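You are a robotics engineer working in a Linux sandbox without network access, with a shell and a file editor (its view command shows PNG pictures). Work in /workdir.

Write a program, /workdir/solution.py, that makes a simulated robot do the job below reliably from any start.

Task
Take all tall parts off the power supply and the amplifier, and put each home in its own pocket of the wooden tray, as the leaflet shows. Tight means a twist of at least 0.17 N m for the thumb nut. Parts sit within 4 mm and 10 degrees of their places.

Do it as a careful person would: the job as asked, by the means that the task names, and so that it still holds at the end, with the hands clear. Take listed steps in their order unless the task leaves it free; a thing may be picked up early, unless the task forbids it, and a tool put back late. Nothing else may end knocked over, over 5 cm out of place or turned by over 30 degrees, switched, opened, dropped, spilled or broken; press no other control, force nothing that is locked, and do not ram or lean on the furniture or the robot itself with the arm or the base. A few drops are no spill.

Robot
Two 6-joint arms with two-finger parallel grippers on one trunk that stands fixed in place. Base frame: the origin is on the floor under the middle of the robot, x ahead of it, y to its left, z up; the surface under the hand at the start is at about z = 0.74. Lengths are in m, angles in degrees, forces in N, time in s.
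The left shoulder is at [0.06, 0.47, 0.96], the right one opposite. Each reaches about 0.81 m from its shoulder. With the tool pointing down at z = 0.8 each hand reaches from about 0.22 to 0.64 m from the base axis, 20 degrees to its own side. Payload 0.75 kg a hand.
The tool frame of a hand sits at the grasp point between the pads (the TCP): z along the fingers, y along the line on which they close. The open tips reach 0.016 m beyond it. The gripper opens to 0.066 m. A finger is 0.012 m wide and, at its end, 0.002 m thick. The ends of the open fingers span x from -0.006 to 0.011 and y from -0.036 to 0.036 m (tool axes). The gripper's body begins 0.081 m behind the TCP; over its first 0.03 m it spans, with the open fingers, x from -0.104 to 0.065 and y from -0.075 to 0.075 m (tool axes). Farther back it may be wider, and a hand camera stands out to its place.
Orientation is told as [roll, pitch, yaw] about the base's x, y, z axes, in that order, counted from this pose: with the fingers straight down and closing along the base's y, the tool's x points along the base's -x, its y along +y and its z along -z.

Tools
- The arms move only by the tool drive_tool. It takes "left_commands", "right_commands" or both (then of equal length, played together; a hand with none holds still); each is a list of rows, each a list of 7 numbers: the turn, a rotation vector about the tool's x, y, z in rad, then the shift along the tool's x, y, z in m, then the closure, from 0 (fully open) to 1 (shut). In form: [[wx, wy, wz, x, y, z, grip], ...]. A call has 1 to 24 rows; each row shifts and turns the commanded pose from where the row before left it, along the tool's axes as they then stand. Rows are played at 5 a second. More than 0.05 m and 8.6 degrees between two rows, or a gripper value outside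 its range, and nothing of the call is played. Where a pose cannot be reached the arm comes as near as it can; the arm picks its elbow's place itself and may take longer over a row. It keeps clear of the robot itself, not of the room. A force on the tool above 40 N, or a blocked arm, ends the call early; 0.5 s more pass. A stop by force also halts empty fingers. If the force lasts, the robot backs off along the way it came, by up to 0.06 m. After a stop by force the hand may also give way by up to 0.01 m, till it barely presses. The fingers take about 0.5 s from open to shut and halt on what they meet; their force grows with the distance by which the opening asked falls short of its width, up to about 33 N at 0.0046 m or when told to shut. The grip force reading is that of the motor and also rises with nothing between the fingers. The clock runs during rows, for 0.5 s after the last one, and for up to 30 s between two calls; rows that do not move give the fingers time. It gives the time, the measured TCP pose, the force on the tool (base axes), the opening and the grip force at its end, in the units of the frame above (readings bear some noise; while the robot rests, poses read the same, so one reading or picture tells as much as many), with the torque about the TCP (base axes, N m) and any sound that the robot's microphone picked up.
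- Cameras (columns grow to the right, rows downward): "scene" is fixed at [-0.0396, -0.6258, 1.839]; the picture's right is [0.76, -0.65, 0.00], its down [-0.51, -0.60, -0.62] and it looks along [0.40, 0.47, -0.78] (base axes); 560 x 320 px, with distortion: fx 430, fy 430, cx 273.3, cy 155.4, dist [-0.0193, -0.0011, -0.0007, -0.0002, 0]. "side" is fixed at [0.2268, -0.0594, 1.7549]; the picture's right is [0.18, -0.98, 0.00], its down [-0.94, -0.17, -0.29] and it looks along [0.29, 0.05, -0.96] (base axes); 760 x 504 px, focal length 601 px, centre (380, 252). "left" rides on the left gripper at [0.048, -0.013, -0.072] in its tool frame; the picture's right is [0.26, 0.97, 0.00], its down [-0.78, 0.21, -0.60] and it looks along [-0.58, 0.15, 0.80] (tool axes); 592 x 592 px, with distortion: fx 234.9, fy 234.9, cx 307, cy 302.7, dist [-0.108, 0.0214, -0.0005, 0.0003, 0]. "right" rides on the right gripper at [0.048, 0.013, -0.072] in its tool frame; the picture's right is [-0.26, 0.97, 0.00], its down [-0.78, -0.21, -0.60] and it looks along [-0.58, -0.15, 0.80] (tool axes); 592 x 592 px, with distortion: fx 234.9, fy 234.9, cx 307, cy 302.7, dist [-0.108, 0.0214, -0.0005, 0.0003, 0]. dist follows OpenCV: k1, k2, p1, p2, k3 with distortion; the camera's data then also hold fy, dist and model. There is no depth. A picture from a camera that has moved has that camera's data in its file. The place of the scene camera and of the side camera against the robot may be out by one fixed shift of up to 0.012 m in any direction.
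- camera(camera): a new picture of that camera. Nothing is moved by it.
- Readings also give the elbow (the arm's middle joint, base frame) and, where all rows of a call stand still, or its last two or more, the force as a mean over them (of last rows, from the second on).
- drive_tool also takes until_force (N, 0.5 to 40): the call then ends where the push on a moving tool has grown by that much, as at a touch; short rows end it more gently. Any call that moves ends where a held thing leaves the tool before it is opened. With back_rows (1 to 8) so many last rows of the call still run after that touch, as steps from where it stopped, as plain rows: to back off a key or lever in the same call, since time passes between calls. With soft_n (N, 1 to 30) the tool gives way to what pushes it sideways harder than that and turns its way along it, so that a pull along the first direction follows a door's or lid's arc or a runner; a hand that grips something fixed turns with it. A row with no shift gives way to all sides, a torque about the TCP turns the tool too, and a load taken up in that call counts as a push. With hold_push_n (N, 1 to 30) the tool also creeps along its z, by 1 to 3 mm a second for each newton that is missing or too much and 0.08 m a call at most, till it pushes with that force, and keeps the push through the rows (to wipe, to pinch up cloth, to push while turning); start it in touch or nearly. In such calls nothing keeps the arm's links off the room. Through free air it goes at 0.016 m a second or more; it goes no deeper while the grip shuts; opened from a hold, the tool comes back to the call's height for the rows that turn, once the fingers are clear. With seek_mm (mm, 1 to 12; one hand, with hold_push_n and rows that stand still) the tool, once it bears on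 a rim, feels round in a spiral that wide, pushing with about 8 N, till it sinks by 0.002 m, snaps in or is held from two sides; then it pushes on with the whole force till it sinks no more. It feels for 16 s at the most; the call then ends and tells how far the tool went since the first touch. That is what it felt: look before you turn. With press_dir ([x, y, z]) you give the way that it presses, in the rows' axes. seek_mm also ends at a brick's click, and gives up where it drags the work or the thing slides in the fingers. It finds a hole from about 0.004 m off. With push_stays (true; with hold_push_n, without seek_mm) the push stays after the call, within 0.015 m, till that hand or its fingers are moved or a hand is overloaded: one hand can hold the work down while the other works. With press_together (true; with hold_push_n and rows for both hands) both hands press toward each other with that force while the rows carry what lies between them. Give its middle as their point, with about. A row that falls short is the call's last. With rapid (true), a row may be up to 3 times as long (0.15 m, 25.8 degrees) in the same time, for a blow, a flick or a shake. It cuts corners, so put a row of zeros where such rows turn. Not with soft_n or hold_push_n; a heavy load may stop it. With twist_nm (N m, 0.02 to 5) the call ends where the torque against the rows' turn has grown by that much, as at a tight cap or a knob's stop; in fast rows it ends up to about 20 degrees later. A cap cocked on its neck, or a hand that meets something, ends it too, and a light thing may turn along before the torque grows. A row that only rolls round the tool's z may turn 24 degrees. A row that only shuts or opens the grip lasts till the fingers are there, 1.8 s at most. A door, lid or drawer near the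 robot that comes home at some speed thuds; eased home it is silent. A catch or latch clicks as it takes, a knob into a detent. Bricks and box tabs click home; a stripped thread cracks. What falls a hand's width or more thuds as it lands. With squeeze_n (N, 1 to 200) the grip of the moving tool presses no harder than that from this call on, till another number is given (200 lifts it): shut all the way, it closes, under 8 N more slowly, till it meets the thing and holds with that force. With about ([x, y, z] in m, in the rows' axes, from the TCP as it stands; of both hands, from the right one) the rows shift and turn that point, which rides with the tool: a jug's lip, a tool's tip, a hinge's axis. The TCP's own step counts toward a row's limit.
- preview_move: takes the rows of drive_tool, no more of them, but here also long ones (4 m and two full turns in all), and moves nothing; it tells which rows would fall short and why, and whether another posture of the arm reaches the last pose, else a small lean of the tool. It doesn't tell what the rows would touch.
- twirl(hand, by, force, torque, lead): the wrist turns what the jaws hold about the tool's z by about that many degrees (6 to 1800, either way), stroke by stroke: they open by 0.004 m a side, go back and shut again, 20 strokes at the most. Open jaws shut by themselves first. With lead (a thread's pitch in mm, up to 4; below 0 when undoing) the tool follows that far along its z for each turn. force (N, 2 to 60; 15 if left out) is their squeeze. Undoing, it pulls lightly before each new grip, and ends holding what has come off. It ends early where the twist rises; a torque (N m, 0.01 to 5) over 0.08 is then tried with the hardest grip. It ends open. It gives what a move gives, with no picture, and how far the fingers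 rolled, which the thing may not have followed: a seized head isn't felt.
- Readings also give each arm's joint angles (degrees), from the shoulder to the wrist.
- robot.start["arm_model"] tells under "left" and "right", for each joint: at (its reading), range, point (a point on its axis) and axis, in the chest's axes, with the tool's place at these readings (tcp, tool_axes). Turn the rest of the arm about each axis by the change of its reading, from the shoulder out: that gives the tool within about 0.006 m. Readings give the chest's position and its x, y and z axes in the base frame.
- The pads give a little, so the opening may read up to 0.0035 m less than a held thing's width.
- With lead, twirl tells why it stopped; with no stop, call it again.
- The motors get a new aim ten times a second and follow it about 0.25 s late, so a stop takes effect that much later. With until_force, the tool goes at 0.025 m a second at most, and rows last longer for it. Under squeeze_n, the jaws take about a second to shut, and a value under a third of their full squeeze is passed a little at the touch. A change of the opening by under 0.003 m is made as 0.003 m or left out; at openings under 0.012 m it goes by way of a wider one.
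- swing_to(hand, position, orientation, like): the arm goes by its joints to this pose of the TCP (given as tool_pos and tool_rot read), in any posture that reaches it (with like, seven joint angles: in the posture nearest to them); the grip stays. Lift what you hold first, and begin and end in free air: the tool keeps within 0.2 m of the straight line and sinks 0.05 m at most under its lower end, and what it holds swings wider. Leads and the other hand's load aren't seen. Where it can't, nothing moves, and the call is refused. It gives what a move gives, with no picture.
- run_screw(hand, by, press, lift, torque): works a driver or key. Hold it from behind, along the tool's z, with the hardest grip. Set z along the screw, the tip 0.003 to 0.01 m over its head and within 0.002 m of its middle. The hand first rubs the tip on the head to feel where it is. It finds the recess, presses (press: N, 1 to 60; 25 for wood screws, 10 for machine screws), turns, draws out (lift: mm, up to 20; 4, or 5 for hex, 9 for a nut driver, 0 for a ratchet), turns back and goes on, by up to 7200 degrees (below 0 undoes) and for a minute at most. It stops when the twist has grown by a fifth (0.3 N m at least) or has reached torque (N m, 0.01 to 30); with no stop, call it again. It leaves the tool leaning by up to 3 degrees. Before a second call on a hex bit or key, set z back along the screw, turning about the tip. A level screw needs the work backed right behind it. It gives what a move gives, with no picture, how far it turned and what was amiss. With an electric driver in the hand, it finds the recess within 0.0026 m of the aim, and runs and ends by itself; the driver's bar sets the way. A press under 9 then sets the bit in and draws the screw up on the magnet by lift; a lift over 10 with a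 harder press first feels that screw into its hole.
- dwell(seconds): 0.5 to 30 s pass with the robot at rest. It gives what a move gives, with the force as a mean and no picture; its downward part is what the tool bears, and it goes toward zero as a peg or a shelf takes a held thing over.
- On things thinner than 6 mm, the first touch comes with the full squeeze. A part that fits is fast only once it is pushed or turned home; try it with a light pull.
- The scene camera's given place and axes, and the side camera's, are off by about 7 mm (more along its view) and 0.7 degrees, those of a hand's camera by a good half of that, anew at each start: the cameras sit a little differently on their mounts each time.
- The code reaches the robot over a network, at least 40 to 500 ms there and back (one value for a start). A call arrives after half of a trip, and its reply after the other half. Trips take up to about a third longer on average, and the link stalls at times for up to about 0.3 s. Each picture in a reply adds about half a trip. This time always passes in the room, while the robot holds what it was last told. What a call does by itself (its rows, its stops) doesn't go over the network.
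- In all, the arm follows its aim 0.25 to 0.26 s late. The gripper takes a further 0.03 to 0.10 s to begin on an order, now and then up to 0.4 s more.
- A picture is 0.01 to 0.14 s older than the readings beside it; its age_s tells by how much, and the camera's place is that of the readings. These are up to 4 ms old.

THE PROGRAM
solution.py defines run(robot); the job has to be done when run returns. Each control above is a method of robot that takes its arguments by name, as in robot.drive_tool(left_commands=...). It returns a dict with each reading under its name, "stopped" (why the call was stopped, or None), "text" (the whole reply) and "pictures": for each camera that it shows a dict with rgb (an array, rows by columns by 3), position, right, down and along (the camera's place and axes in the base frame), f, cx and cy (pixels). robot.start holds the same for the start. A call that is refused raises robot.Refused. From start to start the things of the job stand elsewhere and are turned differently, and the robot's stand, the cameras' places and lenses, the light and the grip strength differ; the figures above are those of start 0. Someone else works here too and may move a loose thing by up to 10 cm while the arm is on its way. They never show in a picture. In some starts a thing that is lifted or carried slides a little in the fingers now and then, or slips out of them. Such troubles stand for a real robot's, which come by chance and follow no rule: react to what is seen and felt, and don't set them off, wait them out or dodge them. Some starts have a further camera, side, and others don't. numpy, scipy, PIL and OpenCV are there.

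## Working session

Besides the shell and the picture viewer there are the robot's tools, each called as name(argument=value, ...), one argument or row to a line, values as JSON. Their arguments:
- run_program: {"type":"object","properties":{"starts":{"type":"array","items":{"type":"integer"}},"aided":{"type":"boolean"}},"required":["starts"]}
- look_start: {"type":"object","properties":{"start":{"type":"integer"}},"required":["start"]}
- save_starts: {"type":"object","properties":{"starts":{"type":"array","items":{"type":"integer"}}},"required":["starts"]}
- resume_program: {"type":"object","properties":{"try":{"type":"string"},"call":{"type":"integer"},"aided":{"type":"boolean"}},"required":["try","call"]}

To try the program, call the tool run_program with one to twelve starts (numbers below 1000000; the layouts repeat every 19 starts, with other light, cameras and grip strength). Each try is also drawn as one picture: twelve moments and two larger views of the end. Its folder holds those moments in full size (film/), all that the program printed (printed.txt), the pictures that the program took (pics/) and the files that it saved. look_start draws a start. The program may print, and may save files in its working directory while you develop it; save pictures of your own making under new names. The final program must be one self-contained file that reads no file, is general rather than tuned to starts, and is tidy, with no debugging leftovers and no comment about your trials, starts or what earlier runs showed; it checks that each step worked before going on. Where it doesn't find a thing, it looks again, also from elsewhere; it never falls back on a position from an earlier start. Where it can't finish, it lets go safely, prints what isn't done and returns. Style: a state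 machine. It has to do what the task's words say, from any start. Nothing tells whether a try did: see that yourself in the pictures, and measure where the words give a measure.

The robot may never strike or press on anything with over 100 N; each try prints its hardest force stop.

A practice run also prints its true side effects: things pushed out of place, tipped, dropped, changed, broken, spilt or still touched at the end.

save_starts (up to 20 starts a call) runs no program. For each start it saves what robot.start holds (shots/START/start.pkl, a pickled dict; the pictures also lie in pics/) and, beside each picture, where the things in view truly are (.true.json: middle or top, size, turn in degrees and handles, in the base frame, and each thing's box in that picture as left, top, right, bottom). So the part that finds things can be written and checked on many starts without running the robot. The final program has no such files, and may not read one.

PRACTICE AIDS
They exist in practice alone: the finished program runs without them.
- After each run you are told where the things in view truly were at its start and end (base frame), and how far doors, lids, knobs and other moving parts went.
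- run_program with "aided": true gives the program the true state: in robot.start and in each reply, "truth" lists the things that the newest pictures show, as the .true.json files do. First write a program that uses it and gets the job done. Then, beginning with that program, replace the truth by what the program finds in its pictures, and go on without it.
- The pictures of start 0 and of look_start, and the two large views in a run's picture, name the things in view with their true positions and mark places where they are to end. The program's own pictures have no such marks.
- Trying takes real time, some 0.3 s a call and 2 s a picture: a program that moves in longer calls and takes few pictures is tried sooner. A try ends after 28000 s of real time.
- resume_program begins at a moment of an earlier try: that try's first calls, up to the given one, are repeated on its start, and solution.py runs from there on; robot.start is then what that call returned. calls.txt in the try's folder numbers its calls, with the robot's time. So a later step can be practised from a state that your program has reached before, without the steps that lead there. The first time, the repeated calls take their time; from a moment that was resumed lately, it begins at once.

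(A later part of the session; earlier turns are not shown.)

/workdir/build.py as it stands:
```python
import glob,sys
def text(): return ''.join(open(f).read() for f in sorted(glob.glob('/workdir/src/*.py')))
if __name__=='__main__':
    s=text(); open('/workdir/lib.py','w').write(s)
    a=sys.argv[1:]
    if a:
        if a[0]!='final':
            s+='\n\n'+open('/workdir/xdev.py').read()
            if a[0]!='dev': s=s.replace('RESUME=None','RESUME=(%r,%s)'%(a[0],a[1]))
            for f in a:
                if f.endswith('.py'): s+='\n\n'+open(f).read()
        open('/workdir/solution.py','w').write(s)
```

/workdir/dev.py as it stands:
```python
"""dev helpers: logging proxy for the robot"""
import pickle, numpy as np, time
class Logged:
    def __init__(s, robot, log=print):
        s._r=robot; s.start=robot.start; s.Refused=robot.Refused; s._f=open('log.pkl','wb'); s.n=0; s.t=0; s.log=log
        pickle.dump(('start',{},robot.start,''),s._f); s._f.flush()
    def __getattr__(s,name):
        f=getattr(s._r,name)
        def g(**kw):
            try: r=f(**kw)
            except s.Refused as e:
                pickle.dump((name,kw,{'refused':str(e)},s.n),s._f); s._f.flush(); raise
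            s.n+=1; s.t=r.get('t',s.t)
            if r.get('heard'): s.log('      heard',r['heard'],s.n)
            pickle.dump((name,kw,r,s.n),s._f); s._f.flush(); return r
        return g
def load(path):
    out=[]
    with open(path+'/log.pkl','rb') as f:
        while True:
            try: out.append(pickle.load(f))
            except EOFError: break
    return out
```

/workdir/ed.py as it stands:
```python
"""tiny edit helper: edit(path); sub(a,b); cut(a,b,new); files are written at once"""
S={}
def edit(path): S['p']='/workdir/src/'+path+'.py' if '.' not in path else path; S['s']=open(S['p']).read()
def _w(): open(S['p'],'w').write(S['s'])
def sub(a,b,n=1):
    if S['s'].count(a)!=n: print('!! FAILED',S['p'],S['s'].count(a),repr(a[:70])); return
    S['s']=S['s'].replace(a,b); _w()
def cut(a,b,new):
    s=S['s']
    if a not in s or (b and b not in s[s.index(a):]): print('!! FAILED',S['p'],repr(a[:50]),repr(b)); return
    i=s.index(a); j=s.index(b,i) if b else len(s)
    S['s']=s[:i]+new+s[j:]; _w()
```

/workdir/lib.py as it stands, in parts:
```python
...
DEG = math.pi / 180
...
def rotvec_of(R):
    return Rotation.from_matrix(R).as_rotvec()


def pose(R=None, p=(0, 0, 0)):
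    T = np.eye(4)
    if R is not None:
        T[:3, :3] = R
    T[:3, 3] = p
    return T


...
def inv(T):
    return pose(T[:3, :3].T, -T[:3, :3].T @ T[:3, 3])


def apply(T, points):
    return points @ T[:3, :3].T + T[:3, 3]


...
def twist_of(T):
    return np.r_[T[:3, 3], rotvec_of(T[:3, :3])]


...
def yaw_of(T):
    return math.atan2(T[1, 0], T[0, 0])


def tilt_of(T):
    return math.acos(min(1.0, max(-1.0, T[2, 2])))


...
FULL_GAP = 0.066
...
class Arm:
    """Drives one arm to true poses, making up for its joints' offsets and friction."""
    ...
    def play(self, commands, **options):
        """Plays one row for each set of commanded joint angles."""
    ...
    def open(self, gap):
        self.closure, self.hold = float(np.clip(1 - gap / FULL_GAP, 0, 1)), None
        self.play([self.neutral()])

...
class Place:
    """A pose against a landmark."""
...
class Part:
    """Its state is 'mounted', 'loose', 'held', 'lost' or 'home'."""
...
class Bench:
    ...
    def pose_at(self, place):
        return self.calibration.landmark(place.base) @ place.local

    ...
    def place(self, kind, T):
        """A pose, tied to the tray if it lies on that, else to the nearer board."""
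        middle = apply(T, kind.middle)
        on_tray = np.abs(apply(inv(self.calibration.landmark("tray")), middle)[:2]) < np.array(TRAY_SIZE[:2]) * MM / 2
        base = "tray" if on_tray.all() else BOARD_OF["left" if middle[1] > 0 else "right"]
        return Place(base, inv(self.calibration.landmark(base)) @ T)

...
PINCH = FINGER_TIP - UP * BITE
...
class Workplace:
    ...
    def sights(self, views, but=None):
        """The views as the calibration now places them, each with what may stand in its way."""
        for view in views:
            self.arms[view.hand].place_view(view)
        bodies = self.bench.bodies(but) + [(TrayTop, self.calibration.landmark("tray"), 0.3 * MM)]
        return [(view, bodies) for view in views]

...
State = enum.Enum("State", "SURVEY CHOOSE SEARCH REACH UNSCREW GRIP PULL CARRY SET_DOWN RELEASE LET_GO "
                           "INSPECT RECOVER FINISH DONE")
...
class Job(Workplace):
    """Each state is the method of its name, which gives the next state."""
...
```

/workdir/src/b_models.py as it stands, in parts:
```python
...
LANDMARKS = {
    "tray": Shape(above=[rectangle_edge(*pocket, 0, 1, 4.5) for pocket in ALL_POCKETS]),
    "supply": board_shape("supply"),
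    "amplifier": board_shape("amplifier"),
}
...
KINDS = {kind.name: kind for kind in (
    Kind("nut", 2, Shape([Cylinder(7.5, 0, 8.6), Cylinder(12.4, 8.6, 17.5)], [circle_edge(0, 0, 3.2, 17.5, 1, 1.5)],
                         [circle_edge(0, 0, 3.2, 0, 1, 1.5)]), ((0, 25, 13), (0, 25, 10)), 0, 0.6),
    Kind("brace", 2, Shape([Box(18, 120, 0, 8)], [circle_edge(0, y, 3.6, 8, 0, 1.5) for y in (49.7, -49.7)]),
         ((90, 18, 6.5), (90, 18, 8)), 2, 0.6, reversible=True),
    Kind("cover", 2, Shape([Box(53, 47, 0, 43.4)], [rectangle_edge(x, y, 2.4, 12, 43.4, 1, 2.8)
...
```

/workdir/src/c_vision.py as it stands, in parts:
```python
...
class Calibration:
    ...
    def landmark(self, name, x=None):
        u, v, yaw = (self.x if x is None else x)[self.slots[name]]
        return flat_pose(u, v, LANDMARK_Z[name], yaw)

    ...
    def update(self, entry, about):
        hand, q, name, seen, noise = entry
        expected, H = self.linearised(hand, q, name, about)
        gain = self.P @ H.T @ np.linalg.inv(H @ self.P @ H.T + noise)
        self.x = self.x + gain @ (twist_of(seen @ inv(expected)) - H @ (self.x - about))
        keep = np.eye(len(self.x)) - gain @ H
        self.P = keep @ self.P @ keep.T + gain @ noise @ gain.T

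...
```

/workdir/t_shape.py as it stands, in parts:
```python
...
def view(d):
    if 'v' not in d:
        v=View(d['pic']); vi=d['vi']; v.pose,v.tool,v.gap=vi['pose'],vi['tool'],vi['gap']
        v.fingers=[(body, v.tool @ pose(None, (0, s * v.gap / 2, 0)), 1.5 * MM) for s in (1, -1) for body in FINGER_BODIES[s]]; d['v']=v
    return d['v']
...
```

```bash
            arm.move(raised(goal, fall - 5.5 * MM), 0.003, free=False)
        if depth - fall < 2 * MM or height < (fall + depth) / 2:
            return State.RELEASE
        arm.move(raised(goal, 0.018), 0.006, free=False)
        self.misses = (self.misses + 1) % len(NUDGES)
        return State.CARRY if self.misses else self.replan(home=False)

    def release(self):
        """Lets go, rises and looks whether the part stands as it should."""
        arm, part = self.arm, self.part
        arm.play([arm.neutral()])
        goal = self.bench.pose_at(self.leg.goal)
        if not self.leg.pocket:
            goal = shifted(goal, ((arm.tool @ inv(arm.hold.grasp))[:3, 3] - goal[:3, 3]) * (1, 1, 0))
        self.bench.put(part, goal, "loose")
        arm.open(max(self.leg.width, arm.gap) + 2 * PLAY)
        arm.move(self.above(arm, arm.tool, 0.035, FULL_GAP), 0.008)
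        arm.open(FULL_GAP)
        T = self.standing(part, [self.look(arm)])
        if T is None or self.leg.pocket and not self.bench.pocket_at(part, T):
            part.lose()
        else:
            self.note(part, T)
        return State.CHOOSE

    def let_go(self):
        """Puts the part down on the nearest free place, however it hangs in the fingers."""
        arm, kind, relief = self.arm, self.part.kind, Relief(self.bench)
        middle = apply(arm.tool @ inv(arm.hold.grasp), kind.middle)
        spot, _ = min(relief.level_spots(), key=lambda entry: np.linalg.norm(entry[0] - middle)
                      + 10 * max(0, kind.radius + 0.015 - entry[1])
                      + 10 * max(0, np.linalg.norm((entry[0] - arm.shoulder[:3, 3])[:2]) - 0.58))
        T = within_reach(arm, shifted(arm.tool, (spot - middle) * (1, 1, 0)))
        T = raised(T, -relief.room(T[None], arm.points(), 2)[0])
        self.travel(arm, self.above(arm, T, 0.02))
        arm.move(T, 0.004, free=False)
        self.back_off()
        return State.CHOOSE if self.troubles < MOST_TROUBLES else State.FINISH

    def back_off(self):
        """Opens the fingers and lifts the hand; a part that they had is to be looked for."""
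        arm, part = self.arm, self.part
        if part.state == "held":
            self.bench.put(part, arm.tool @ inv(arm.hold.grasp), "lost")
        elif part.state != "mounted":
            part.lose()
        arm.hold = None
        if arm.gap > 3 * MM:
            arm.open(arm.gap + 2 * PLAY)
        arm.move(within_reach(arm, raised(arm.tool, max(0.02, TABLE_Z + 0.11 - arm.tool[2, 3]))), 0.008, free=False)
        self.arm = None

    def inspect(self):
        """Looks over the whole tray; what doesn't sit in its pocket gets further tries."""
        self.inspections += 1
        stretches = np.linspace(-0.165, 0.165, 4)
        for k, x in enumerate(stretches):
            views = self.look_round(apply(self.calibration.landmark("tray"), np.array([x, 0, 0])))
            for part in self.bench.parts:
                if part.state == "home" and views and np.abs(stretches - part.pocket[0] * MM).argmin() == k:
                    T = self.standing(part, views)
                    if T is None or not self.bench.pocket_at(part, T):
                        part.lose()
        left = [part for part in self.bench.parts if part.state != "home"]
        if not left or self.inspections == MOST_INSPECTIONS:
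            return State.FINISH
        for part in left:
            part.tries = MOST_TRIES // 2
            if part.state == "loose":
                part.lose()
        return State.CHOOSE

    def recover(self):
        """Gets the hand clear after something went wrong."""
        arm, giving_up = self.arm, self.troubles >= MOST_TROUBLES
        if not self.surveyed:
            return State.SURVEY if self.surveys < MOST_SURVEYS else State.FINISH
        if arm and self.part.state == "held" and arm.holding:
            arm.move(self.above(arm, arm.tool, 0.015), 0.008, free=False)
            return State.LET_GO if giving_up else self.replan()
        if arm:
            self.back_off()
        return State.FINISH if giving_up else State.CHOOSE

    def finish(self):
        for arm in self.arms.values():
            self.park(arm)
        return State.DONE


def run(robot):
    Job(robot).run()
E
python3 - <<'E'
from ed import *
edit('h_states')
sub('''        arm.hold = Hold(kind, squared(inv(self.taken_for()) @ arm.tool, grasp), arm.gap)
        if self.leg.stance.offset[:3, 3].any():
            rise = apply(self.taken_for(), kind.middle) - apply(self.bench.pose_of(self.part), kind.middle)
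            arm.hold.grasp = squared(inv(shifted(self.taken_for(), -rise)) @ arm.tool, grasp)
''','''        T = self.bench.pose_of(self.part)
        arm.hold = Hold(kind, squared(inv(kind.turned(T, self.taken_for()[:3, :3] @ T[:3, :3].T)) @ arm.tool, grasp),
                        arm.gap)
''')
sub('''        order = list(KINDS.values())
''','''        self.arm, order = None, list(KINDS.values())
''')
sub('''0.008, free=False)
        self.arm = None
''','''0.008, free=False)
''')
E
python3 build.py && python3 -c "import lib" && sed -i 's/B.put(part,leg.goal,/B.put(part,B.pose_at(leg.goal),/; s/(\*leg.goal\[:2,3\],(leg.goal\[2,3\]-TABLE_Z)/(*B.pose_at(leg.goal)[:2,3],(B.pose_at(leg.goal)[2,3]-TABLE_Z)/' t_plan.py && (python3 t_plan.py 0 2 3 5 & python3 t_plan.py 9 10 14 17; wait) | cut -c1-420
```

```text
0 6s nut l0:3 l10:1|nut l0:4 l20:1|bra l0:5 r20:2|cov l-40:4|nc r10:3 l0:0|nc r0:3 l10:1|wc l0:0|cho l10:0|cho l-20:2|tra l0:0|sb r0:0|sc r0:0|sc r0:0|lb r10:0|lb r10:1|fc r0:0|fc r10:0
2 4s nut l0:3 r10:0|nut l0:3 r10:0|bra l0:4 r10:1|cov l-40:5|nc r20:2|nc r30:3|wc l0:0|cho l10:0|cho l20:2|tra l0:0|sb r0:0|sc r0:0|sc r0:0|lb r0:0|lb r0:0|fc r0:0|fc r0:0
9 14s nut l0:3 r10:0|nut l0:4 r20:1|bra l-20:3|cov l-30:3|nc r0:0|nc r0:0|wc l0:3 r0:0|cho l0:3 r0:0|cho l0:3 r0:0|tra l0:3 r0:0|sb r0:4 l20:1|sc r10:3 l0:0|sc r0:3 l10:0|lb r0:3 l10:0|lb r0:4 l20:1|fc r0:3 l10:0|fc r0:3 l10:0
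3 5s nut l0:3 l10:0|nut l0:4 l20:1|bra l10:4 r10:1|cov l40:4|nc r20:3|nc r0:3 l0:0|wc l0:0|cho l0:0|cho l10:1|tra l0:0|sb r0:0|sc r0:0|sc r0:0|lb r0:0|lb r10:0|fc r0:0|fc r0:0
5 12s nut l0:3 r10:0|nut l0:4 r20:1|bra l20:2|cov l-20:2|nc r0:0|nc r10:1|wc l0:4 r0:0|cho l0:3 r0:0|cho l0:3 r0:0|tra l0:3 r0:0|sb r0:3 l0:0|sc r0:3 l0:0|sc r0:3 l0:0|lb r0:3 l0:0|lb r0:3 l10:0|fc r0:3 l0:0|fc r0:3 l0:0
10 13s nut l0:4 r20:1|nut l0:4 r20:1|bra l20:2|cov l30:2|nc r0:0|nc r10:1|wc l0:3 r0:0|cho l0:3 r0:0|cho l0:3 r0:0|tra l0:3 r0:0|sb r0:4 l20:1|sc r0:3 l0:0|sc r0:3 l10:0|lb r0:3 l10:0|lb r0:3 l10:1|fc r10:3 l0:0|fc r0:3 l10:0
14 6s nut l0:3 r10:0|nut l0:3 r10:0|bra l0:3 r0:1|cov l50:10|nc r20:2|nc r-30:3|wc l0:0|cho l20:1|cho l20:3|tra l10:0|sb r0:0|sc r0:0|sc r0:0|lb r0:0|lb r0:0|fc r0:0|fc r0:0
17 11s nut l0:4 r20:1|nut l0:5 r30:2|bra l20:2|cov l-20:2|nc r10:1|nc r20:2|wc l10:3 r0:0|cho l10:3 r0:0|cho l10:4 r0:1|tra l10:3 r0:0|sb r0:3 l10:0|sc r0:3 l10:0|sc r0:3 l10:0|lb r0:3 l10:0|lb r0:3 l10:0|fc r10:3 l0:0|fc r10:3 l0:0
```

```bash
cd /workdir && cat > xdev.py <<'E'
# ---- development wrapper: logging, snapshots, resuming
import sys,pickle,time,os,traceback,copy,random
sys.path.insert(0,'/workdir')
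from dev import Logged
U=np.array([1e3,1e3,1e3,1/DEG,1/DEG,1/DEG])
LOG=open('log.txt','w'); J=[None]; R=[None]
def log(*a): print(*a,file=LOG,flush=True)
def r1(x): return ' '.join('%.1f'%v for v in x)
DEPTH=[0]
def wrap(cls,name,after,quiet=False):
    f=getattr(cls,name)
    def g(self,*a,**k):
        t=time.process_time(); DEPTH[0]+=quiet
        try: r=f(self,*a,**k)
        finally: DEPTH[0]-=quiet
        after(self,r,time.process_time()-t,*a,**k); return r
    setattr(cls,name,g)
def tags(views): return [v.call for v in views]
_pic=Arm.picture
def picture(self):
    v=_pic(self); v.call=R[0].n; return v
Arm.picture=picture
REC=open('rec.pkl','wb')
def rec(what,**k): pickle.dump((what,k),REC); REC.flush()
def vinfo(v): return dict(call=v.call,hand=v.hand,pose=v.pose,tool=v.tool,gap=v.gap)
TRUE={'transformer':'main transformer','choke':'little choke','wide coil':'wide ring coil','narrow coil':'narrow ring coil','long block':'long cooling block','short block':'short cooling block','cover':'shield cover','brace':'steel brace'}
def truth(kind,T):
    th=[t for t in R[0].truth if t['name']==TRUE.get(kind.name,kind.name)]
    if not th or T is None: return ''
    m=apply(T,kind.middle); t=min(th,key=lambda t:np.linalg.norm(m-t['centre']))
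    return ' TRUE d %s tilt %s yaw %s'%(np.round((m-t['centre'])*1e3).astype(int).tolist(),t['tilt'],t['yaw'])
def where(kind,T): return '%s tilt %.0f yaw %.0f'%(np.round(apply(T,kind.middle),3).tolist(),tilt_of(T)/DEG,yaw_of(T)/DEG)
def a_fit_part(self,f,dt,part,views,guess,shift,turn):
    if DEPTH[0]: return
    d=f.pose@pose(None,part.kind.middle); g=guess@pose(None,part.kind.middle)
    log('    fit',part.kind.name,tags(views),'%.2f'%f.support,f.count,'|',r1((d[:3,3]-g[:3,3])*1e3),'|',r1(rotvec_of(d[:3,:3]@g[:3,:3].T)/DEG))
    rec('fit',state=J[0].now,kind=part.kind.name,index=self.bench.parts.index(part),views=[vinfo(v) for v in views],guess=guess,fit=f.pose,support=f.support,count=f.count,free=np.ndim(shift)==0,bench=bench_state(self.bench),truth=R[0].truth)
wrap(Workplace,'fit_part',a_fit_part)
def a_fit_held(self,f,dt,arm,view,*a):
    P=pose(None,PINCH); t=twist_of(inv(P)@inv(view.tool)@f.pose@arm.hold.grasp@P)*U
    log('    held',view.call,'%.2f'%f.support,f.count,'|',r1(t[:3]),'|',r1(t[3:]),truth(arm.hold.kind,f.pose))
    rec('held',state=J[0].now,kind=arm.hold.kind.name,view=vinfo(view),grasp=arm.hold.grasp,fit=f.pose,support=f.support,count=f.count,truth=R[0].truth)
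wrap(Workplace,'fit_held',a_fit_held)
def a_hunt(self,f,dt,part,views,middle,reach,*a):
    log('    hunt',part.kind.name,tags(views),'%.0fs'%dt,f and '%.2f %d '%(f.support,f.count)+where(part.kind,f.pose)+truth(part.kind,f.pose))
    rec('hunt',kind=part.kind.name,index=self.bench.parts.index(part),views=[vinfo(v) for v in views],middle=middle,reach=reach,fit=f and f.pose,support=f and f.support,bench=bench_state(self.bench),truth=R[0].truth)
wrap(Workplace,'hunt',a_hunt,True)
def a_find(self,T,dt,part): log('  found',part.kind.name,T is not None and where(part.kind,T)+truth(part.kind,T))
wrap(Workplace,'find',a_find)
_best_fit=best_fit
def best_fit(sights,shape,guess,spread,*a,**k):
    f=_best_fit(sights,shape,guess,spread,*a,**k)
    for n,s in LANDMARKS.items():
        if s is shape: log('      mark',n[:4],getattr(sights[0][0],'call',''),'%.2f'%f.support,f.count,r1(twist_of(inv(guess)@f.pose)*U))
    return f
def a_miss(self,m,dt,goal,point): log('      miss',r1(m*1e3),'c',R[0].n)
wrap(Arm,'miss',a_miss)
def a_mark(self,v,dt,arm,name): T=self.calibration.landmark(name); J[0].surveyed and log('  !! refound',name,R[0].n,np.round(T[:2,3],4),round(yaw_of(T)/DEG,1))
wrap(Workplace,'find_landmark',a_mark)
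def bench_state(B): return dict(x=B.calibration.x.copy(),leaflet=B.leaflet,parts=[(p.kind.name,p.place.base,p.place.local,p.state,p.pocket,p.tries) for p in B.parts])
def snapshot(job):
    return dict(cal=copy.deepcopy({k:v for k,v in job.calibration.__dict__.items()}),bench=bench_state(job.bench),part=job.part and job.bench.parts.index(job.part),
      arms={h:copy.deepcopy({k:v for k,v in a.__dict__.items() if k not in('robot','calibration','hold')}) for h,a in job.arms.items()})
def restore(job,d):
    job.calibration.__dict__.update(d['cal'])
    for h,a in d['arms'].items(): job.arms[h].__dict__.update(a)
    job.bench.leaflet=d['bench']['leaflet']; job.bench.parts=[Part(KINDS[n],Place(b,l),*r) for n,b,l,*r in d['bench']['parts']]
    job.part=None if d['part'] is None else job.bench.parts[d['part']]; job.found=set(LANDMARKS); job.surveyed=True
def leg_text(self):
    L=self.leg; G=self.bench.pose_at(L.goal); k=self.part.kind
    return '%s %s %s lean %d cost %.1f %s %s'%(k.name,self.part.state,L.hand,round(math.atan2(-L.grasp[2,0],-L.grasp[2,2])/DEG),L.cost,'stance %.1f'%L.stance.cost if L.stance.cost else '','home' if L.pocket else where(k,G))
def a_replan(self,r,dt,*a,**k): log('  =>> %.0fs'%dt,leg_text(self))
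wrap(Job,'replan',a_replan)
def state_wrapper(name):
    f=getattr(Job,name)
    def g(self):
        self.now=name; t=time.process_time()
        if name=='choose':
            os.makedirs('snap',exist_ok=True); pickle.dump(snapshot(self),open('snap/%d.pkl'%R[0].n,'wb'))
        log(name.upper() if name in('choose','inspect','let_go') else '  '+name,R[0].n,'t %.0f'%R[0].t)
        try: r=f(self)
        except Trouble as e: log('  !!',name,self.part and self.part.kind.name,R[0].n,e); raise
        except Exception as e: log('  !! EXC',name,traceback.format_exc()); raise
        if name=='choose' and r is State.REACH: log('  => %.0fs'%(time.process_time()-t),leg_text(self))
        if name=='set_down' and r is not State.RELEASE: log('  !! missed',self.part.kind.name,R[0].n)
        if name in('reach','release') and self.part.state=='lost': log('  !! doubted at',name,self.part.kind.name,R[0].n)
        if name=='inspect': log('  left:',[(p.kind.name,p.state) for p in self.bench.parts if p.state!='home'])
        if name=='survey':
            for n in LANDMARKS: T=self.calibration.landmark(n); log('  ',n,np.round(T[:3,3],4),round(yaw_of(T)/DEG,2))
            T=self.bench.leaflet; log('   leaflet',T is not None and (np.round(T[:3,3],3),round(yaw_of(T)/DEG,1)))
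        return r
    setattr(Job,name,g)
for s in State:
    if s is not State.DONE: state_wrapper(s.name.lower())
RESUME=None
def run(robot):
    t0=time.time(); robot=R[0]=Logged(robot,log)
    if RESUME:
        d=pickle.load(open('/workdir/runs/%s/snap/%d.pkl'%RESUME,'rb')); robot.n=RESUME[1]
        robot.start=dict(pickle.load(open('/workdir/runs/%s/log.pkl'%RESUME[0],'rb'))[2]); pickle.dump(('start',{},robot.start,''),open('log.pkl','wb')); robot._f=open('log.pkl','ab')
    job=J[0]=Job(robot)
    if RESUME:
        restore(job,d); job.survey=lambda: State.CHOOSE
    try: job.run()
    finally: log('real %.0f cpu %.0f sim %.0f'%(time.time()-t0,time.process_time(),R[0].t))
E
cat > xdrop.py <<'E'
# dev only: lets each part fall once on its way, to practise finding it
_follow=Arm.follow; DROPPED=set()
def follow(self,path,free=True):
    job=J[0]
    if self.hold and job.now=='carry' and len(path)>3 and id(job.part) not in DROPPED:
        DROPPED.add(id(job.part)); k=random.randint(2,len(path))
        R[0].open_last=(4,max(0.,1-(self.gap+0.012)/FULL_GAP)); log('  !! DROP',job.part.kind.name,R[0].n)
        hold,self.hold=self.hold,None
        _follow(self,path[:k],False); self.hold=hold; self.play([self.command]*3)
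    _follow(self,path,free)
Arm.follow=follow
E
python3 - <<'E'
from ed import *
edit('/workdir/dev.py')
sub("s.n=0; s.t=0; s.log=log","s.n=0; s.t=0; s.log=log; s.truth=[]; s.open_last=None")
sub("            try: r=f(**kw)\n","""            if s.open_last and name=='drive_tool':
                rows=kw.get('left_commands') or kw['right_commands']
                if not np.any(np.array(rows[-1][:6])>1e-9):
                    for row in rows[-s.open_last[0]:]: row[6]=s.open_last[1]
                    s.open_last=None
            try: r=f(**kw)
""")
sub("            if r.get('heard')","""            if name=='camera' and r.get('truth'):
                th=r['truth']; s.truth=th['things'] if isinstance(th,dict) and 'things' in th else th
            if r.get('heard')""")
E
cat > lg.sh <<'E'
#!/bin/bash
# condensed log.  lg.sh RUN [from to]: all but miss/mark lines between two calls; without: only the events
if [ -z "$2" ]; then grep -E '!!|found|hunt|left:|real|LET_GO|heard.*(thud|crack)|=>>' runs/$1/log.txt | cut -c1-150
else awk -v a=$2 -v b=$3 '{ if ($3=="t") n=$2; if (n>=a && n<=b) print }' runs/$1/log.txt | grep -v "${4:-miss \|mark }" | cut -c1-150; fi
E
python3 build.py dev xdrop.py; python3 - <<'E'
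import json,pickle
d=pickle.load(open('/workdir/shots/4/start.pkl','rb')); print([k for k in d])
E
```

```text
['stopped', 'text', 't', 'left_tool_pos', 'left_tool_rot', 'left_ft_force', 'left_torque', 'left_finger_gap', 'left_grip_force', 'left_joint angles', 'left_elbow', 'right_tool_pos', 'right_tool_rot', 'right_ft_force', 'right_torque', 'right_finger_gap', 'right_grip_force', 'right_joint angles', 'right_elbow', 'chest position', 'chest axes', 'pictures', 'arm_model']
```

run_program(
  starts=[21,28],
  aided=true,
)

```text
start 21: the program ran to its end; ended at 7742 s after 2196 calls; force stops 1, the hardest at 41 N; side effects: ps nut1 on the floor; picture: runs/015_start21/film.png
truly, at the start (base frame, m): pocket tray middle [0.482, -0.041, 0.746], turned -87.0 degrees; main transformer middle [0.51, 0.333, 0.764], turned -90.0 degrees; little choke middle [0.578, 0.25, 0.76], turned -90.0 degrees; little choke middle [0.442, 0.25, 0.76], turned -90.0 degrees; wide ring coil middle [0.51, 0.25, 0.755], turned -90.0 degrees; narrow ring coil middle [0.442, -0.341, 0.753], turned -90.0 degrees; narrow ring coil middle [0.442, -0.449, 0.753], turned -90.0 degrees; long cooling block middle [0.566, -0.341, 0.764], turned -90.0 degrees; long cooling block middle [0.566, -0.449, 0.764], turned -90.0 degrees; short cooling block middle [0.465, -0.395, 0.759], turned -90.0 degrees; fat capacitor middle [0.58, -0.395, 0.765], turned -90.0 degrees; fat capacitor middle [0.526, -0.395, 0.765], turned -90.0 degrees; slim capacitor middle [0.499, -0.341, 0.759], turned -90.0 degrees; slim capacitor middle [0.499, -0.449, 0.759], turned -90.0 degrees; shield cover middle [0.748, 0.243, 0.761], turned -34.0 degrees; steel brace middle [0.51, 0.333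, 0.793], turned -90.0 degrees
truly, at the end (base frame, m): pocket tray middle [0.482, -0.05, 0.746], turned -86.0 degrees; main transformer middle [0.505, 0.139, 0.763], turned -87.0 degrees; little choke middle [0.515, 0.51, 0.753], turned -32.0 degrees; little choke middle [0.514, 0.037, 0.759], turned -87.0 degrees; wide ring coil middle [0.446, 0.136, 0.755], turned -103.0 degrees; narrow ring coil middle [0.45, 0.033, 0.753], turned -72.0 degrees; narrow ring coil middle [0.449, 0.081, 0.753], turned 22.0 degrees; long cooling block middle [0.494, -0.13, 0.763], turned -87.0 degrees; long cooling block middle [0.497, -0.167, 0.763], turned -86.0 degrees; short cooling block middle [0.452, -0.209, 0.758], turned -86.0 degrees; fat capacitor middle [0.535, -0.204, 0.764], turned -70.0 degrees; fat capacitor middle [0.496, -0.206, 0.764], turned -71.0 degrees; slim capacitor middle [0.479, -0.247, 0.758], turned -71.0 degrees; slim capacitor middle [0.523, -0.244, 0.758], turned -62.0 degrees; shield cover middle [0.526, -0.026, 0.767], turned -86.0 degrees; steel brace middle [0.491, -0.087, 0.75], turned -87.0 degrees
carry: the nut left the left hand
grip: the fingers didn't close on the nut
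carry: the nut left the left hand
carry: the brace left the left hand
carry: the cover left the left hand
carry: the narrow coil left the right hand
carry: the narrow coil left the right hand
carry: the wide coil left the left hand
carry: the choke left the left hand
carry: the choke left the left hand
carry: the transformer left the left hand
carry: the short block left the right hand
carry: the slim capacitor left the right hand
carry: the long block left the right hand
carry: the long block left the right hand
carry: the fat capacitor left the right hand
carry: the fat capacitor left the right hand
grip: the fingers didn't close on the nut
grip: the fingers didn't close on the nut
grip: stopped in row 5 (left hand): the force on the tool passed its limit at 41 N (the readings are from after the stop); the commanded pose is now the measured one
grip: the fingers didn't close on the nut
grip: the fingers didn't close on the nut
Not in the tray: nut, choke

start 28: the program ran to its end; ended at 5050 s after 1914 calls; force stops 0; side effects: none; picture: runs/015_start28/film.png
truly, at the start (base frame, m): pocket tray middle [0.502, -0.038, 0.746], turned 82.0 degrees; main transformer middle [0.51, 0.333, 0.764], turned -90.0 degrees; little choke middle [0.578, 0.25, 0.76], turned -90.0 degrees; little choke middle [0.442, 0.25, 0.76], turned -90.0 degrees; wide ring coil middle [0.51, 0.25, 0.755], turned -90.0 degrees; narrow ring coil middle [0.442, -0.341, 0.753], turned -90.0 degrees; narrow ring coil middle [0.442, -0.449, 0.753], turned -90.0 degrees; long cooling block middle [0.566, -0.341, 0.764], turned -90.0 degrees; long cooling block middle [0.566, -0.449, 0.764], turned -90.0 degrees; short cooling block middle [0.465, -0.395,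 0.759], turned -90.0 degrees; fat capacitor middle [0.58, -0.395, 0.765], turned -90.0 degrees; fat capacitor middle [0.526, -0.395, 0.765], turned -90.0 degrees; slim capacitor middle [0.499, -0.341, 0.759], turned -90.0 degrees; slim capacitor middle [0.499, -0.449, 0.759], turned -90.0 degrees; shield cover middle [0.477, 0.458, 0.761], turned 109.0 degrees; steel brace middle [0.51, 0.333, 0.793], turned -90.0 degrees
truly, at the end (base frame, m): pocket tray middle [0.502, -0.038, 0.746], turned 82.0 degrees; main transformer middle [0.442, -0.216, 0.763], turned 83.0 degrees; little choke middle [0.448, -0.164, 0.759], turned 83.0 degrees; little choke middle [0.456, -0.116, 0.759], turned 82.0 degrees; wide ring coil middle [0.501, -0.227, 0.755], turned -171.0 degrees; narrow ring coil middle [0.509, -0.174, 0.753], turned -61.0 degrees; narrow ring coil middle [0.487, -0.391, 0.763], turned 113.0 degrees; long cooling block middle [0.504, 0.044, 0.763], turned -98.0 degrees; long cooling block middle [0.509, 0.081, 0.763], turned 82.0 degrees; short cooling block middle [0.562, 0.114, 0.758], turned 82.0 degrees; fat capacitor middle [0.479, 0.126, 0.764], turned -71.0 degrees; fat capacitor middle [0.521, 0.117, 0.764], turned 43.0 degrees; slim capacitor middle [0.499, 0.161, 0.758], turned -15.0 degrees; slim capacitor middle [0.542, 0.156, 0.758], turned 72.0 degrees; shield cover middle [0.456, -0.053, 0.767], turned -98.0 degrees; steel brace middle [0.498, 0.002, 0.75], turned 82.0 degrees
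carry: the nut left the left hand
carry: the nut left the left hand
carry: the brace left the left hand
carry: the cover left the left hand
carry: the narrow coil left the right hand
grip: the fingers didn't close on the narrow coil
grip: the fingers didn't close on the narrow coil
grip: the fingers didn't close on the narrow coil
grip: the fingers didn't close on the narrow coil
grip: the fingers didn't close on the narrow coil
grip: the fingers didn't close on the narrow coil
grip: the fingers didn't close on the narrow coil
grip: the fingers didn't close on the narrow coil
grip: the fingers didn't close on the narrow coil
carry: the narrow coil left the right hand
carry: the wide coil left the left hand
carry: the choke left the left hand
carry: the choke left the left hand
carry: the transformer left the left hand
carry: the short block left the right hand
carry: the slim capacitor left the right hand
carry: the slim capacitor left the right hand
carry: the long block left the right hand
carry: the long block left the right hand
carry: the fat capacitor left the right hand
grip: the fingers didn't close on the fat capacitor
grip: the fingers didn't close on the narrow coil
grip: the fingers didn't close on the narrow coil
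grip: the fingers didn't close on the narrow coil
grip: the fingers didn't close on the narrow coil
grip: the fingers didn't close on the narrow coil
carry: the fat capacitor left the right hand
Not in the tray: narrow coil
```

```bash
cd /workdir; ./lg.sh 015_start21 | grep -v "=>>\|left the\|thud" | sed 's/    hunt/ H/; s/  found/ F/' | cut -c1-135
```

```text
 H cover [16, 18, 20, 22] 83s 0.55 724 [0.749, 0.246, 0.761] tilt 1 yaw 146 TRUE d [1, 3, 0] tilt 0 yaw -34.0
 F cover [0.749, 0.245, 0.761] tilt 0 yaw 146 TRUE d [1, 2, 0] tilt 0 yaw -34.0
  !! DROP nut 135
 H nut [141, 143, 146] 71s 0.52 143 [0.427, -0.027, 0.766] tilt 52 yaw -178
 H nut [156, 158, 160] 68s 0.47 161 [0.664, 0.136, 0.803] tilt 82 yaw -111
 H nut [168, 171, 174] 76s 0.41 277 [0.508, 0.236, 0.774] tilt 61 yaw -80
 H nut [183, 185, 188] 55s 0.33 247 [0.435, 0.12, 0.756] tilt 69 yaw -43
 H nut [197, 199, 202] 54s 0.40 269 [0.404, -0.023, 0.761] tilt 59 yaw -0
 H nut [213, 215, 218] 71s 0.31 271 [0.549, -0.075, 0.757] tilt 42 yaw 0
 H nut [227, 229, 231] 66s 0.43 264 [0.667, 0.009, 0.814] tilt 129 yaw 69
 F nut [0.669, 0.011, 0.813] tilt 133 yaw 63
  !! grip nut 245 the fingers didn't close on the nut
 H nut [249, 251, 253] 63s 0.40 353 [0.664, 0.012, 0.809] tilt 125 yaw -121
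 H nut [261, 263, 265] 70s 0.44 303 [0.722, 0.127, 0.904] tilt 9 yaw 0
 H nut [273, 275, 277] 71s 0.39 173 [0.42, 0.135, 0.758] tilt 88 yaw 2
 H nut [287, 289, 291] 71s 0.41 185 [0.524, 0.009, 0.762] tilt 95 yaw 97
 H nut [301, 303, 305] 64s 0.47 184 [0.668, -0.215, 0.815] tilt 70 yaw -61
 H nut [314, 316, 318] 54s 0.44 294 [0.836, 0.162, 0.753] tilt 40 yaw -47
 F nut [0.837, 0.163, 0.753] tilt 40 yaw -47
  !! DROP nut 409
 H nut [415, 417, 420] 77s 0.50 314 [0.472, 0.187, 0.755] tilt 123 yaw 48
 F nut [0.472, 0.188, 0.755] tilt 125 yaw 50
  !! doubted at release nut 448
 F nut [0.56, 0.512, 0.752] tilt 87 yaw 178
  !! DROP brace 485
 H brace [491, 493, 496] 66s 0.65 624 [0.507, 0.303, 0.751] tilt 1 yaw 95 TRUE d [0, 1, 0] tilt 0 yaw -86.0
 F brace [0.507, 0.303, 0.75] tilt 1 yaw 94 TRUE d [0, 1, -1] tilt 0 yaw -86.0
  !! DROP cover 513
 H cover [520, 522, 524] 78s 0.55 794 [0.522, -0.014, 0.774] tilt 1 yaw 93 TRUE d [2, 1, 1] tilt 0 yaw -87.0
 H cover [534, 536, 538] 77s 0.37 504 [0.719, 0.102, 0.922] tilt 114 yaw 84 TRUE d [199, 117, 149] tilt 0 yaw -87.0
 H cover [546, 548, 551] 84s 0.26 447 [0.444, 0.039, 0.779] tilt 172 yaw -85 TRUE d [-76, 54, 6] tilt 0 yaw -87.0
 H cover [553, 555, 558] 72s 0.33 581 [0.448, 0.08, 0.776] tilt 94 yaw 93 TRUE d [-72, 95, 3] tilt 0 yaw -87.0
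 H cover [568, 570, 573] 74s 0.46 221 [0.473, -0.114, 0.777] tilt 93 yaw 97 TRUE d [-47, -99, 4] tilt 0 yaw -87.0
 H cover [582, 584, 587] 33s 0.56 216 [0.523, -0.013, 0.773] tilt 89 yaw 123 TRUE d [3, 2, 0] tilt 0 yaw -87.0
 H cover [595, 597, 599] 69s 0.35 315 [0.529, -0.065, 0.774] tilt 178 yaw -174 TRUE d [9, -50, 1] tilt 0 yaw -87.0
 F cover [0.522, -0.014, 0.774] tilt 0 yaw 93 TRUE d [2, 1, 1] tilt 0 yaw -87.0
  !! DROP narrow coil 637
 H narrow coil [643, 645, 647] 22s 0.46 159 [0.499, -0.134, 0.759] tilt 2 yaw -0 TRUE d [1, 0, 0] tilt 0 yaw -91.0
 F narrow coil [0.499, -0.134, 0.76] tilt 2 yaw -0 TRUE d [1, 0, 1] tilt 0 yaw -91.0
  !! DROP narrow coil 684
 H narrow coil [690, 692, 694] 21s 0.48 172 [0.52, -0.143, 0.759] tilt 4 yaw 0 TRUE d [2, 1, 0] tilt 0 yaw -10.0
 F narrow coil [0.519, -0.143, 0.76] tilt 3 yaw 0 TRUE d [1, 1, 1] tilt 0 yaw -10.0
  !! DROP wide coil 735
 H wide coil [741, 743, 746] 21s 0.53 241 [0.503, 0.246, 0.756] tilt 1 yaw -0 TRUE d [0, 1, 1] tilt 0 yaw -91.0
 F wide coil [0.503, 0.246, 0.756] tilt 2 yaw 0 TRUE d [0, 1, 1] tilt 0 yaw -91.0
  !! DROP choke 782
 H choke [788, 790, 793] 74s 0.42 451 [0.576, 0.186, 0.751] tilt 91 yaw 88 TRUE d [1, 0, -1] tilt 90 yaw -88.0
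 F choke [0.575, 0.187, 0.752] tilt 91 yaw 92 TRUE d [0, 1, 0] tilt 90 yaw -88.0
  !! refound tray 837 [ 0.4818 -0.0423] -86.0
  !! DROP choke 875
 H choke [881, 883, 885] 19s 0.62 279 [0.51, 0.152, 0.76] tilt 7 yaw 91 TRUE d [0, 1, 0] tilt 173 yaw 90.0
 F choke [0.51, 0.152, 0.76] tilt 173 yaw 90 TRUE d [0, 1, 0] tilt 173 yaw 90.0
  !! DROP transformer 946
  !! refound tray 959 [ 0.483  -0.0494] -86.3
 H transformer [952, 954, 957] 14s 0.61 610 [0.512, 0.138, 0.764] tilt 4 yaw -86 TRUE d [1, 1, 0] tilt 4 yaw -86.0
 F transformer [0.512, 0.138, 0.764] tilt 4 yaw -86 TRUE d [1, 1, 0] tilt 4 yaw -86.0
  !! doubted at release brace 1010
 F brace [0.492, -0.086, 0.751] tilt 1 yaw 94 TRUE d [1, 1, 1] tilt 0 yaw -87.0
  !! DROP short block 1053
 H short block [1059, 1061, 1064] 87s 0.55 73 [0.538, -0.227, 0.76] tilt 90 yaw -91 TRUE d [70, 57, 8] tilt 0 yaw -89.0
 H short block [1073, 1075, 1077] 82s 0.53 120 [0.67, -0.135, 0.818] tilt 93 yaw 13 TRUE d [202, 149, 66] tilt 0 yaw -89.0
 H short block [1085, 1087, 1090] 87s 0.51 119 [0.438, 0.023, 0.77] tilt 176 yaw -177 TRUE d [-30, 307, 18] tilt 0 yaw -89.0
 H short block [1100, 1103, 1106] 147s 0.74 60 [0.413, -0.21, 0.76] tilt 90 yaw 4 TRUE d [-55, 74, 8] tilt 0 yaw -89.0
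 H short block [1115, 1117, 1120] 152s 0.49 140 [0.396, -0.393, 0.756] tilt 91 yaw 2 TRUE d [-72, -109, 4] tilt 0 yaw -89.0
 H short block [1129, 1131, 1134] 85s 0.57 168 [0.469, -0.284, 0.751] tilt 1 yaw 91 TRUE d [1, 0, -1] tilt 0 yaw -89.0
 F short block [0.469, -0.283, 0.753] tilt 1 yaw 90 TRUE d [1, 1, 1] tilt 0 yaw -89.0
  !! DROP slim capacitor 1183
 H slim capacitor [1189, 1191, 1194] 27s 0.52 224 [0.501, -0.449, 0.761] tilt 1 yaw 0 TRUE d [2, 0, 1] tilt 0 yaw -85.0
 F slim capacitor [0.501, -0.449, 0.761] tilt 1 yaw 0 TRUE d [2, 0, 1] tilt 0 yaw -85.0
  !! DROP long block 1229
 H long block [1235, 1237, 1240] 107s 0.60 533 [0.569, -0.448, 0.766] tilt 2 yaw -90 TRUE d [3, 1, 1] tilt 0 yaw -90.0
 F long block [0.569, -0.448, 0.766] tilt 0 yaw -90 TRUE d [3, 1, 1] tilt 0 yaw -90.0
  !! DROP long block 1277
 H long block [1283, 1285, 1288] 103s 0.70 508 [0.496, -0.129, 0.764] tilt 0 yaw -86 TRUE d [2, 1, 1] tilt 0 yaw -87.0
 F long block [0.495, -0.129, 0.764] tilt 1 yaw -86 TRUE d [1, 1, 1] tilt 0 yaw -87.0
  !! DROP fat capacitor 1307
 H fat capacitor [1313, 1315, 1318] 16s 0.58 358 [0.528, -0.394, 0.766] tilt 0 yaw -90 TRUE d [2, 1, 0] tilt 0 yaw -91.0
 F fat capacitor [0.528, -0.394, 0.766] tilt 1 yaw -90 TRUE d [2, 1, 0] tilt 0 yaw -91.0
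  !! DROP fat capacitor 1355
 H fat capacitor [1361, 1363, 1366] 42s 0.45 335 [0.545, -0.223, 0.769] tilt 3 yaw -0 TRUE d [2, -1, -1] tilt 0 yaw -74.0
 F fat capacitor [0.545, -0.221, 0.77] tilt 0 yaw 0 TRUE d [2, 1, 0] tilt 0 yaw -74.0
  left: [('nut', 'lost'), ('choke', 'lost')]
 H nut [1427, 1429, 1431] 66s 0.49 294 [0.835, 0.06, 1.017] tilt 134 yaw -164
 H nut [1433, 1435, 1437] 55s 0.18 243 [0.917, 0.391, 0.75] tilt 58 yaw 104
 H nut [1439, 1441, 1443] 72s 0.47 90 [0.748, 0.122, 0.961] tilt 122 yaw -102
 H nut [1445, 1447, 1449] 75s 0.43 326 [0.752, 0.05, 0.964] tilt 12 yaw 0
 H nut [1451, 1453, 1455] 58s 0.40 294 [0.964, 0.544, 0.751] tilt 52 yaw 40
 H nut [1457, 1459, 1461] 60s 0.18 302 [0.707, 0.542, 0.751] tilt 48 yaw 33
 H nut [1463, 1465, 1467] 62s 0.35 268 [0.602, 0.283, 0.758] tilt 69 yaw -14
 F nut [0.604, 0.288, 0.757] tilt 60 yaw -10
 F choke [0.516, 0.037, 0.76] tilt 9 yaw -87 TRUE d [1, 1, 0] tilt 9 yaw -87.0
  !! grip nut 1486 the fingers didn't close on the nut
 H nut [1490, 1492, 1495] 67s 0.46 131 [0.645, 0.162, 0.783] tilt 107 yaw -45
 H nut [1503, 1505, 1507] 56s 0.29 212 [0.612, 0.315, 0.755] tilt 97 yaw 174
 H nut [1515, 1517, 1520] 60s 0.36 241 [0.588, 0.322, 0.758] tilt 53 yaw -135
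 H nut [1529, 1531, 1534] 69s 0.39 307 [0.426, 0.28, 0.756] tilt 59 yaw 121
 H nut [1543, 1546, 1549] 81s 0.46 278 [0.422, 0.279, 0.757] tilt 53 yaw 135
 H nut [1558, 1560, 1562] 86s 0.40 283 [0.638, 0.086, 0.766] tilt 129 yaw -180
 H nut [1570, 1572, 1574] 72s 0.47 159 [0.71, 0.144, 0.893] tilt 124 yaw -117
 F nut [0.646, 0.087, 0.769] tilt 133 yaw 180
  !! grip nut 1588 the fingers didn't close on the nut
 H nut [1592, 1594, 1596] 73s 0.48 293 [0.646, 0.116, 0.769] tilt 136 yaw -180
 H nut [1604, 1606, 1608] 77s 0.38 279 [0.72, 0.147, 0.905] tilt 78 yaw 1
 H nut [1616, 1618, 1620] 70s 0.42 199 [0.721, 0.162, 0.904] tilt 18 yaw 0
 H nut [1628, 1630, 1633] 90s 0.43 273 [0.452, 0.097, 0.766] tilt 79 yaw 96
 H nut [1642, 1644, 1646] 96s 0.37 278 [0.458, 0.032, 0.77] tilt 56 yaw -47
 H nut [1655, 1657, 1659] 77s 0.40 232 [0.716, 0.03, 0.903] tilt 177 yaw -180
 H nut [1668, 1670, 1672] 61s 0.19 257 [0.84, 0.167, 0.753] tilt 57 yaw 123
 F nut [0.649, 0.12, 0.763] tilt 134 yaw -180
  !! missed choke 1691
  !! missed choke 1697
  !! doubted at release choke 1709
 F choke [0.516, 0.036, 0.76] tilt 9 yaw -87 TRUE d [1, 1, 0] tilt 10 yaw -87.0
  !! missed choke 1731
  left: [('nut', 'lost'), ('choke', 'lost'), ('long block', 'lost')]
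 H nut [1772, 1774, 1776] 75s 0.37 320 [0.66, 0.095, 0.808] tilt 117 yaw -99
 H nut [1784, 1786, 1788] 25s 0.48 115 [0.681, 0.173, 0.842] tilt 92 yaw -95
 H nut [1796, 1798, 1800] 71s 0.44 174 [0.664, 0.173, 0.809] tilt 91 yaw -1
 H nut [1808, 1810, 1813] 78s 0.55 186 [0.602, 0.28, 0.757] tilt 52 yaw -53
 H nut [1822, 1824, 1826] 92s 0.42 297 [0.505, 0.08, 0.757] tilt 66 yaw -62
 H nut [1835, 1837, 1839] 73s 0.42 204 [0.668, 0.05, 0.812] tilt 83 yaw 132
 H nut [1848, 1850, 1852] 57s 0.20 228 [0.916, 0.387, 0.752] tilt 59 yaw 119
 F nut [0.505, 0.085, 0.758] tilt 64 yaw -59
 F choke [0.512, 0.084, 0.759] tilt 0 yaw -86 TRUE d [1, 1, 0] tilt 0 yaw -87.0
 F long block [0.498, -0.167, 0.763] tilt 1 yaw -86 TRUE d [1, 0, 0] tilt 0 yaw -86.0
  !! doubted at reach nut 1870
 F nut [0.511, 0.085, 0.763] tilt 65 yaw -59
  !! grip nut 1907 stopped in row 5 (left hand): the force on the tool passed its limit at 41 N (the readings are from after the stop);
 H nut [1913, 1915, 1918] 56s 0.40 270 [0.515, 0.517, 0.752] tilt 52 yaw -166
 H nut [1927, 1929, 1931] 54s 0.30 182 [0.52, 0.526, 0.755] tilt 60 yaw 152
 H nut [1940, 1942, 1945] 53s 0.43 115 [0.505, 0.526, 0.753] tilt 49 yaw -72
 H nut [1954, 1956, 1959] 60s 0.41 211 [0.413, 0.351, 0.756] tilt 79 yaw -178
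 H nut [1968, 1970, 1973] 70s 0.33 283 [0.595, 0.317, 0.757] tilt 68 yaw -65
 H nut [1982, 1984, 1986] 58s 0.35 256 [0.603, 0.362, 0.757] tilt 70 yaw 0
 F nut [0.518, 0.515, 0.751] tilt 57 yaw -173
  !! grip nut 1999 the fingers didn't close on the nut
 H nut [2004, 2006, 2009] 53s 0.41 278 [0.514, 0.512, 0.749] tilt 69 yaw -6
 H nut [2018, 2020, 2022] 49s 0.30 178 [0.531, 0.545, 0.75] tilt 56 yaw 37
 H nut [2032, 2034, 2037] 57s 0.40 208 [0.426, 0.377, 0.755] tilt 87 yaw 4
 H nut [2046, 2048, 2051] 63s 0.32 304 [0.448, 0.286, 0.759] tilt 56 yaw -140
 H nut [2060, 2062, 2064] 56s 0.47 155 [0.603, 0.326, 0.76] tilt 72 yaw -15
 F nut [0.516, 0.515, 0.749] tilt 78 yaw -16
  !! grip nut 2079 the fingers didn't close on the nut
 H nut [2084, 2086, 2089] 54s 0.42 271 [0.513, 0.514, 0.75] tilt 61 yaw -9
 H nut [2098, 2100, 2102] 49s 0.32 171 [0.53, 0.545, 0.749] tilt 56 yaw 134
 H nut [2112, 2114, 2117] 51s 0.27 115 [0.503, 0.535, 0.753] tilt 177 yaw -180
 H nut [2127, 2129, 2132] 58s 0.43 214 [0.413, 0.363, 0.755] tilt 78 yaw 145
 H nut [2141, 2143, 2146] 65s 0.31 325 [0.433, 0.282, 0.76] tilt 57 yaw 135
 H nut [2155, 2157, 2159] 60s 0.40 206 [0.594, 0.373, 0.758] tilt 82 yaw 46
 F nut [0.513, 0.514, 0.75] tilt 61 yaw -9
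  left: [('nut', 'loose'), ('choke', 'lost')]
real 9659 cpu 5844 sim 7742
```

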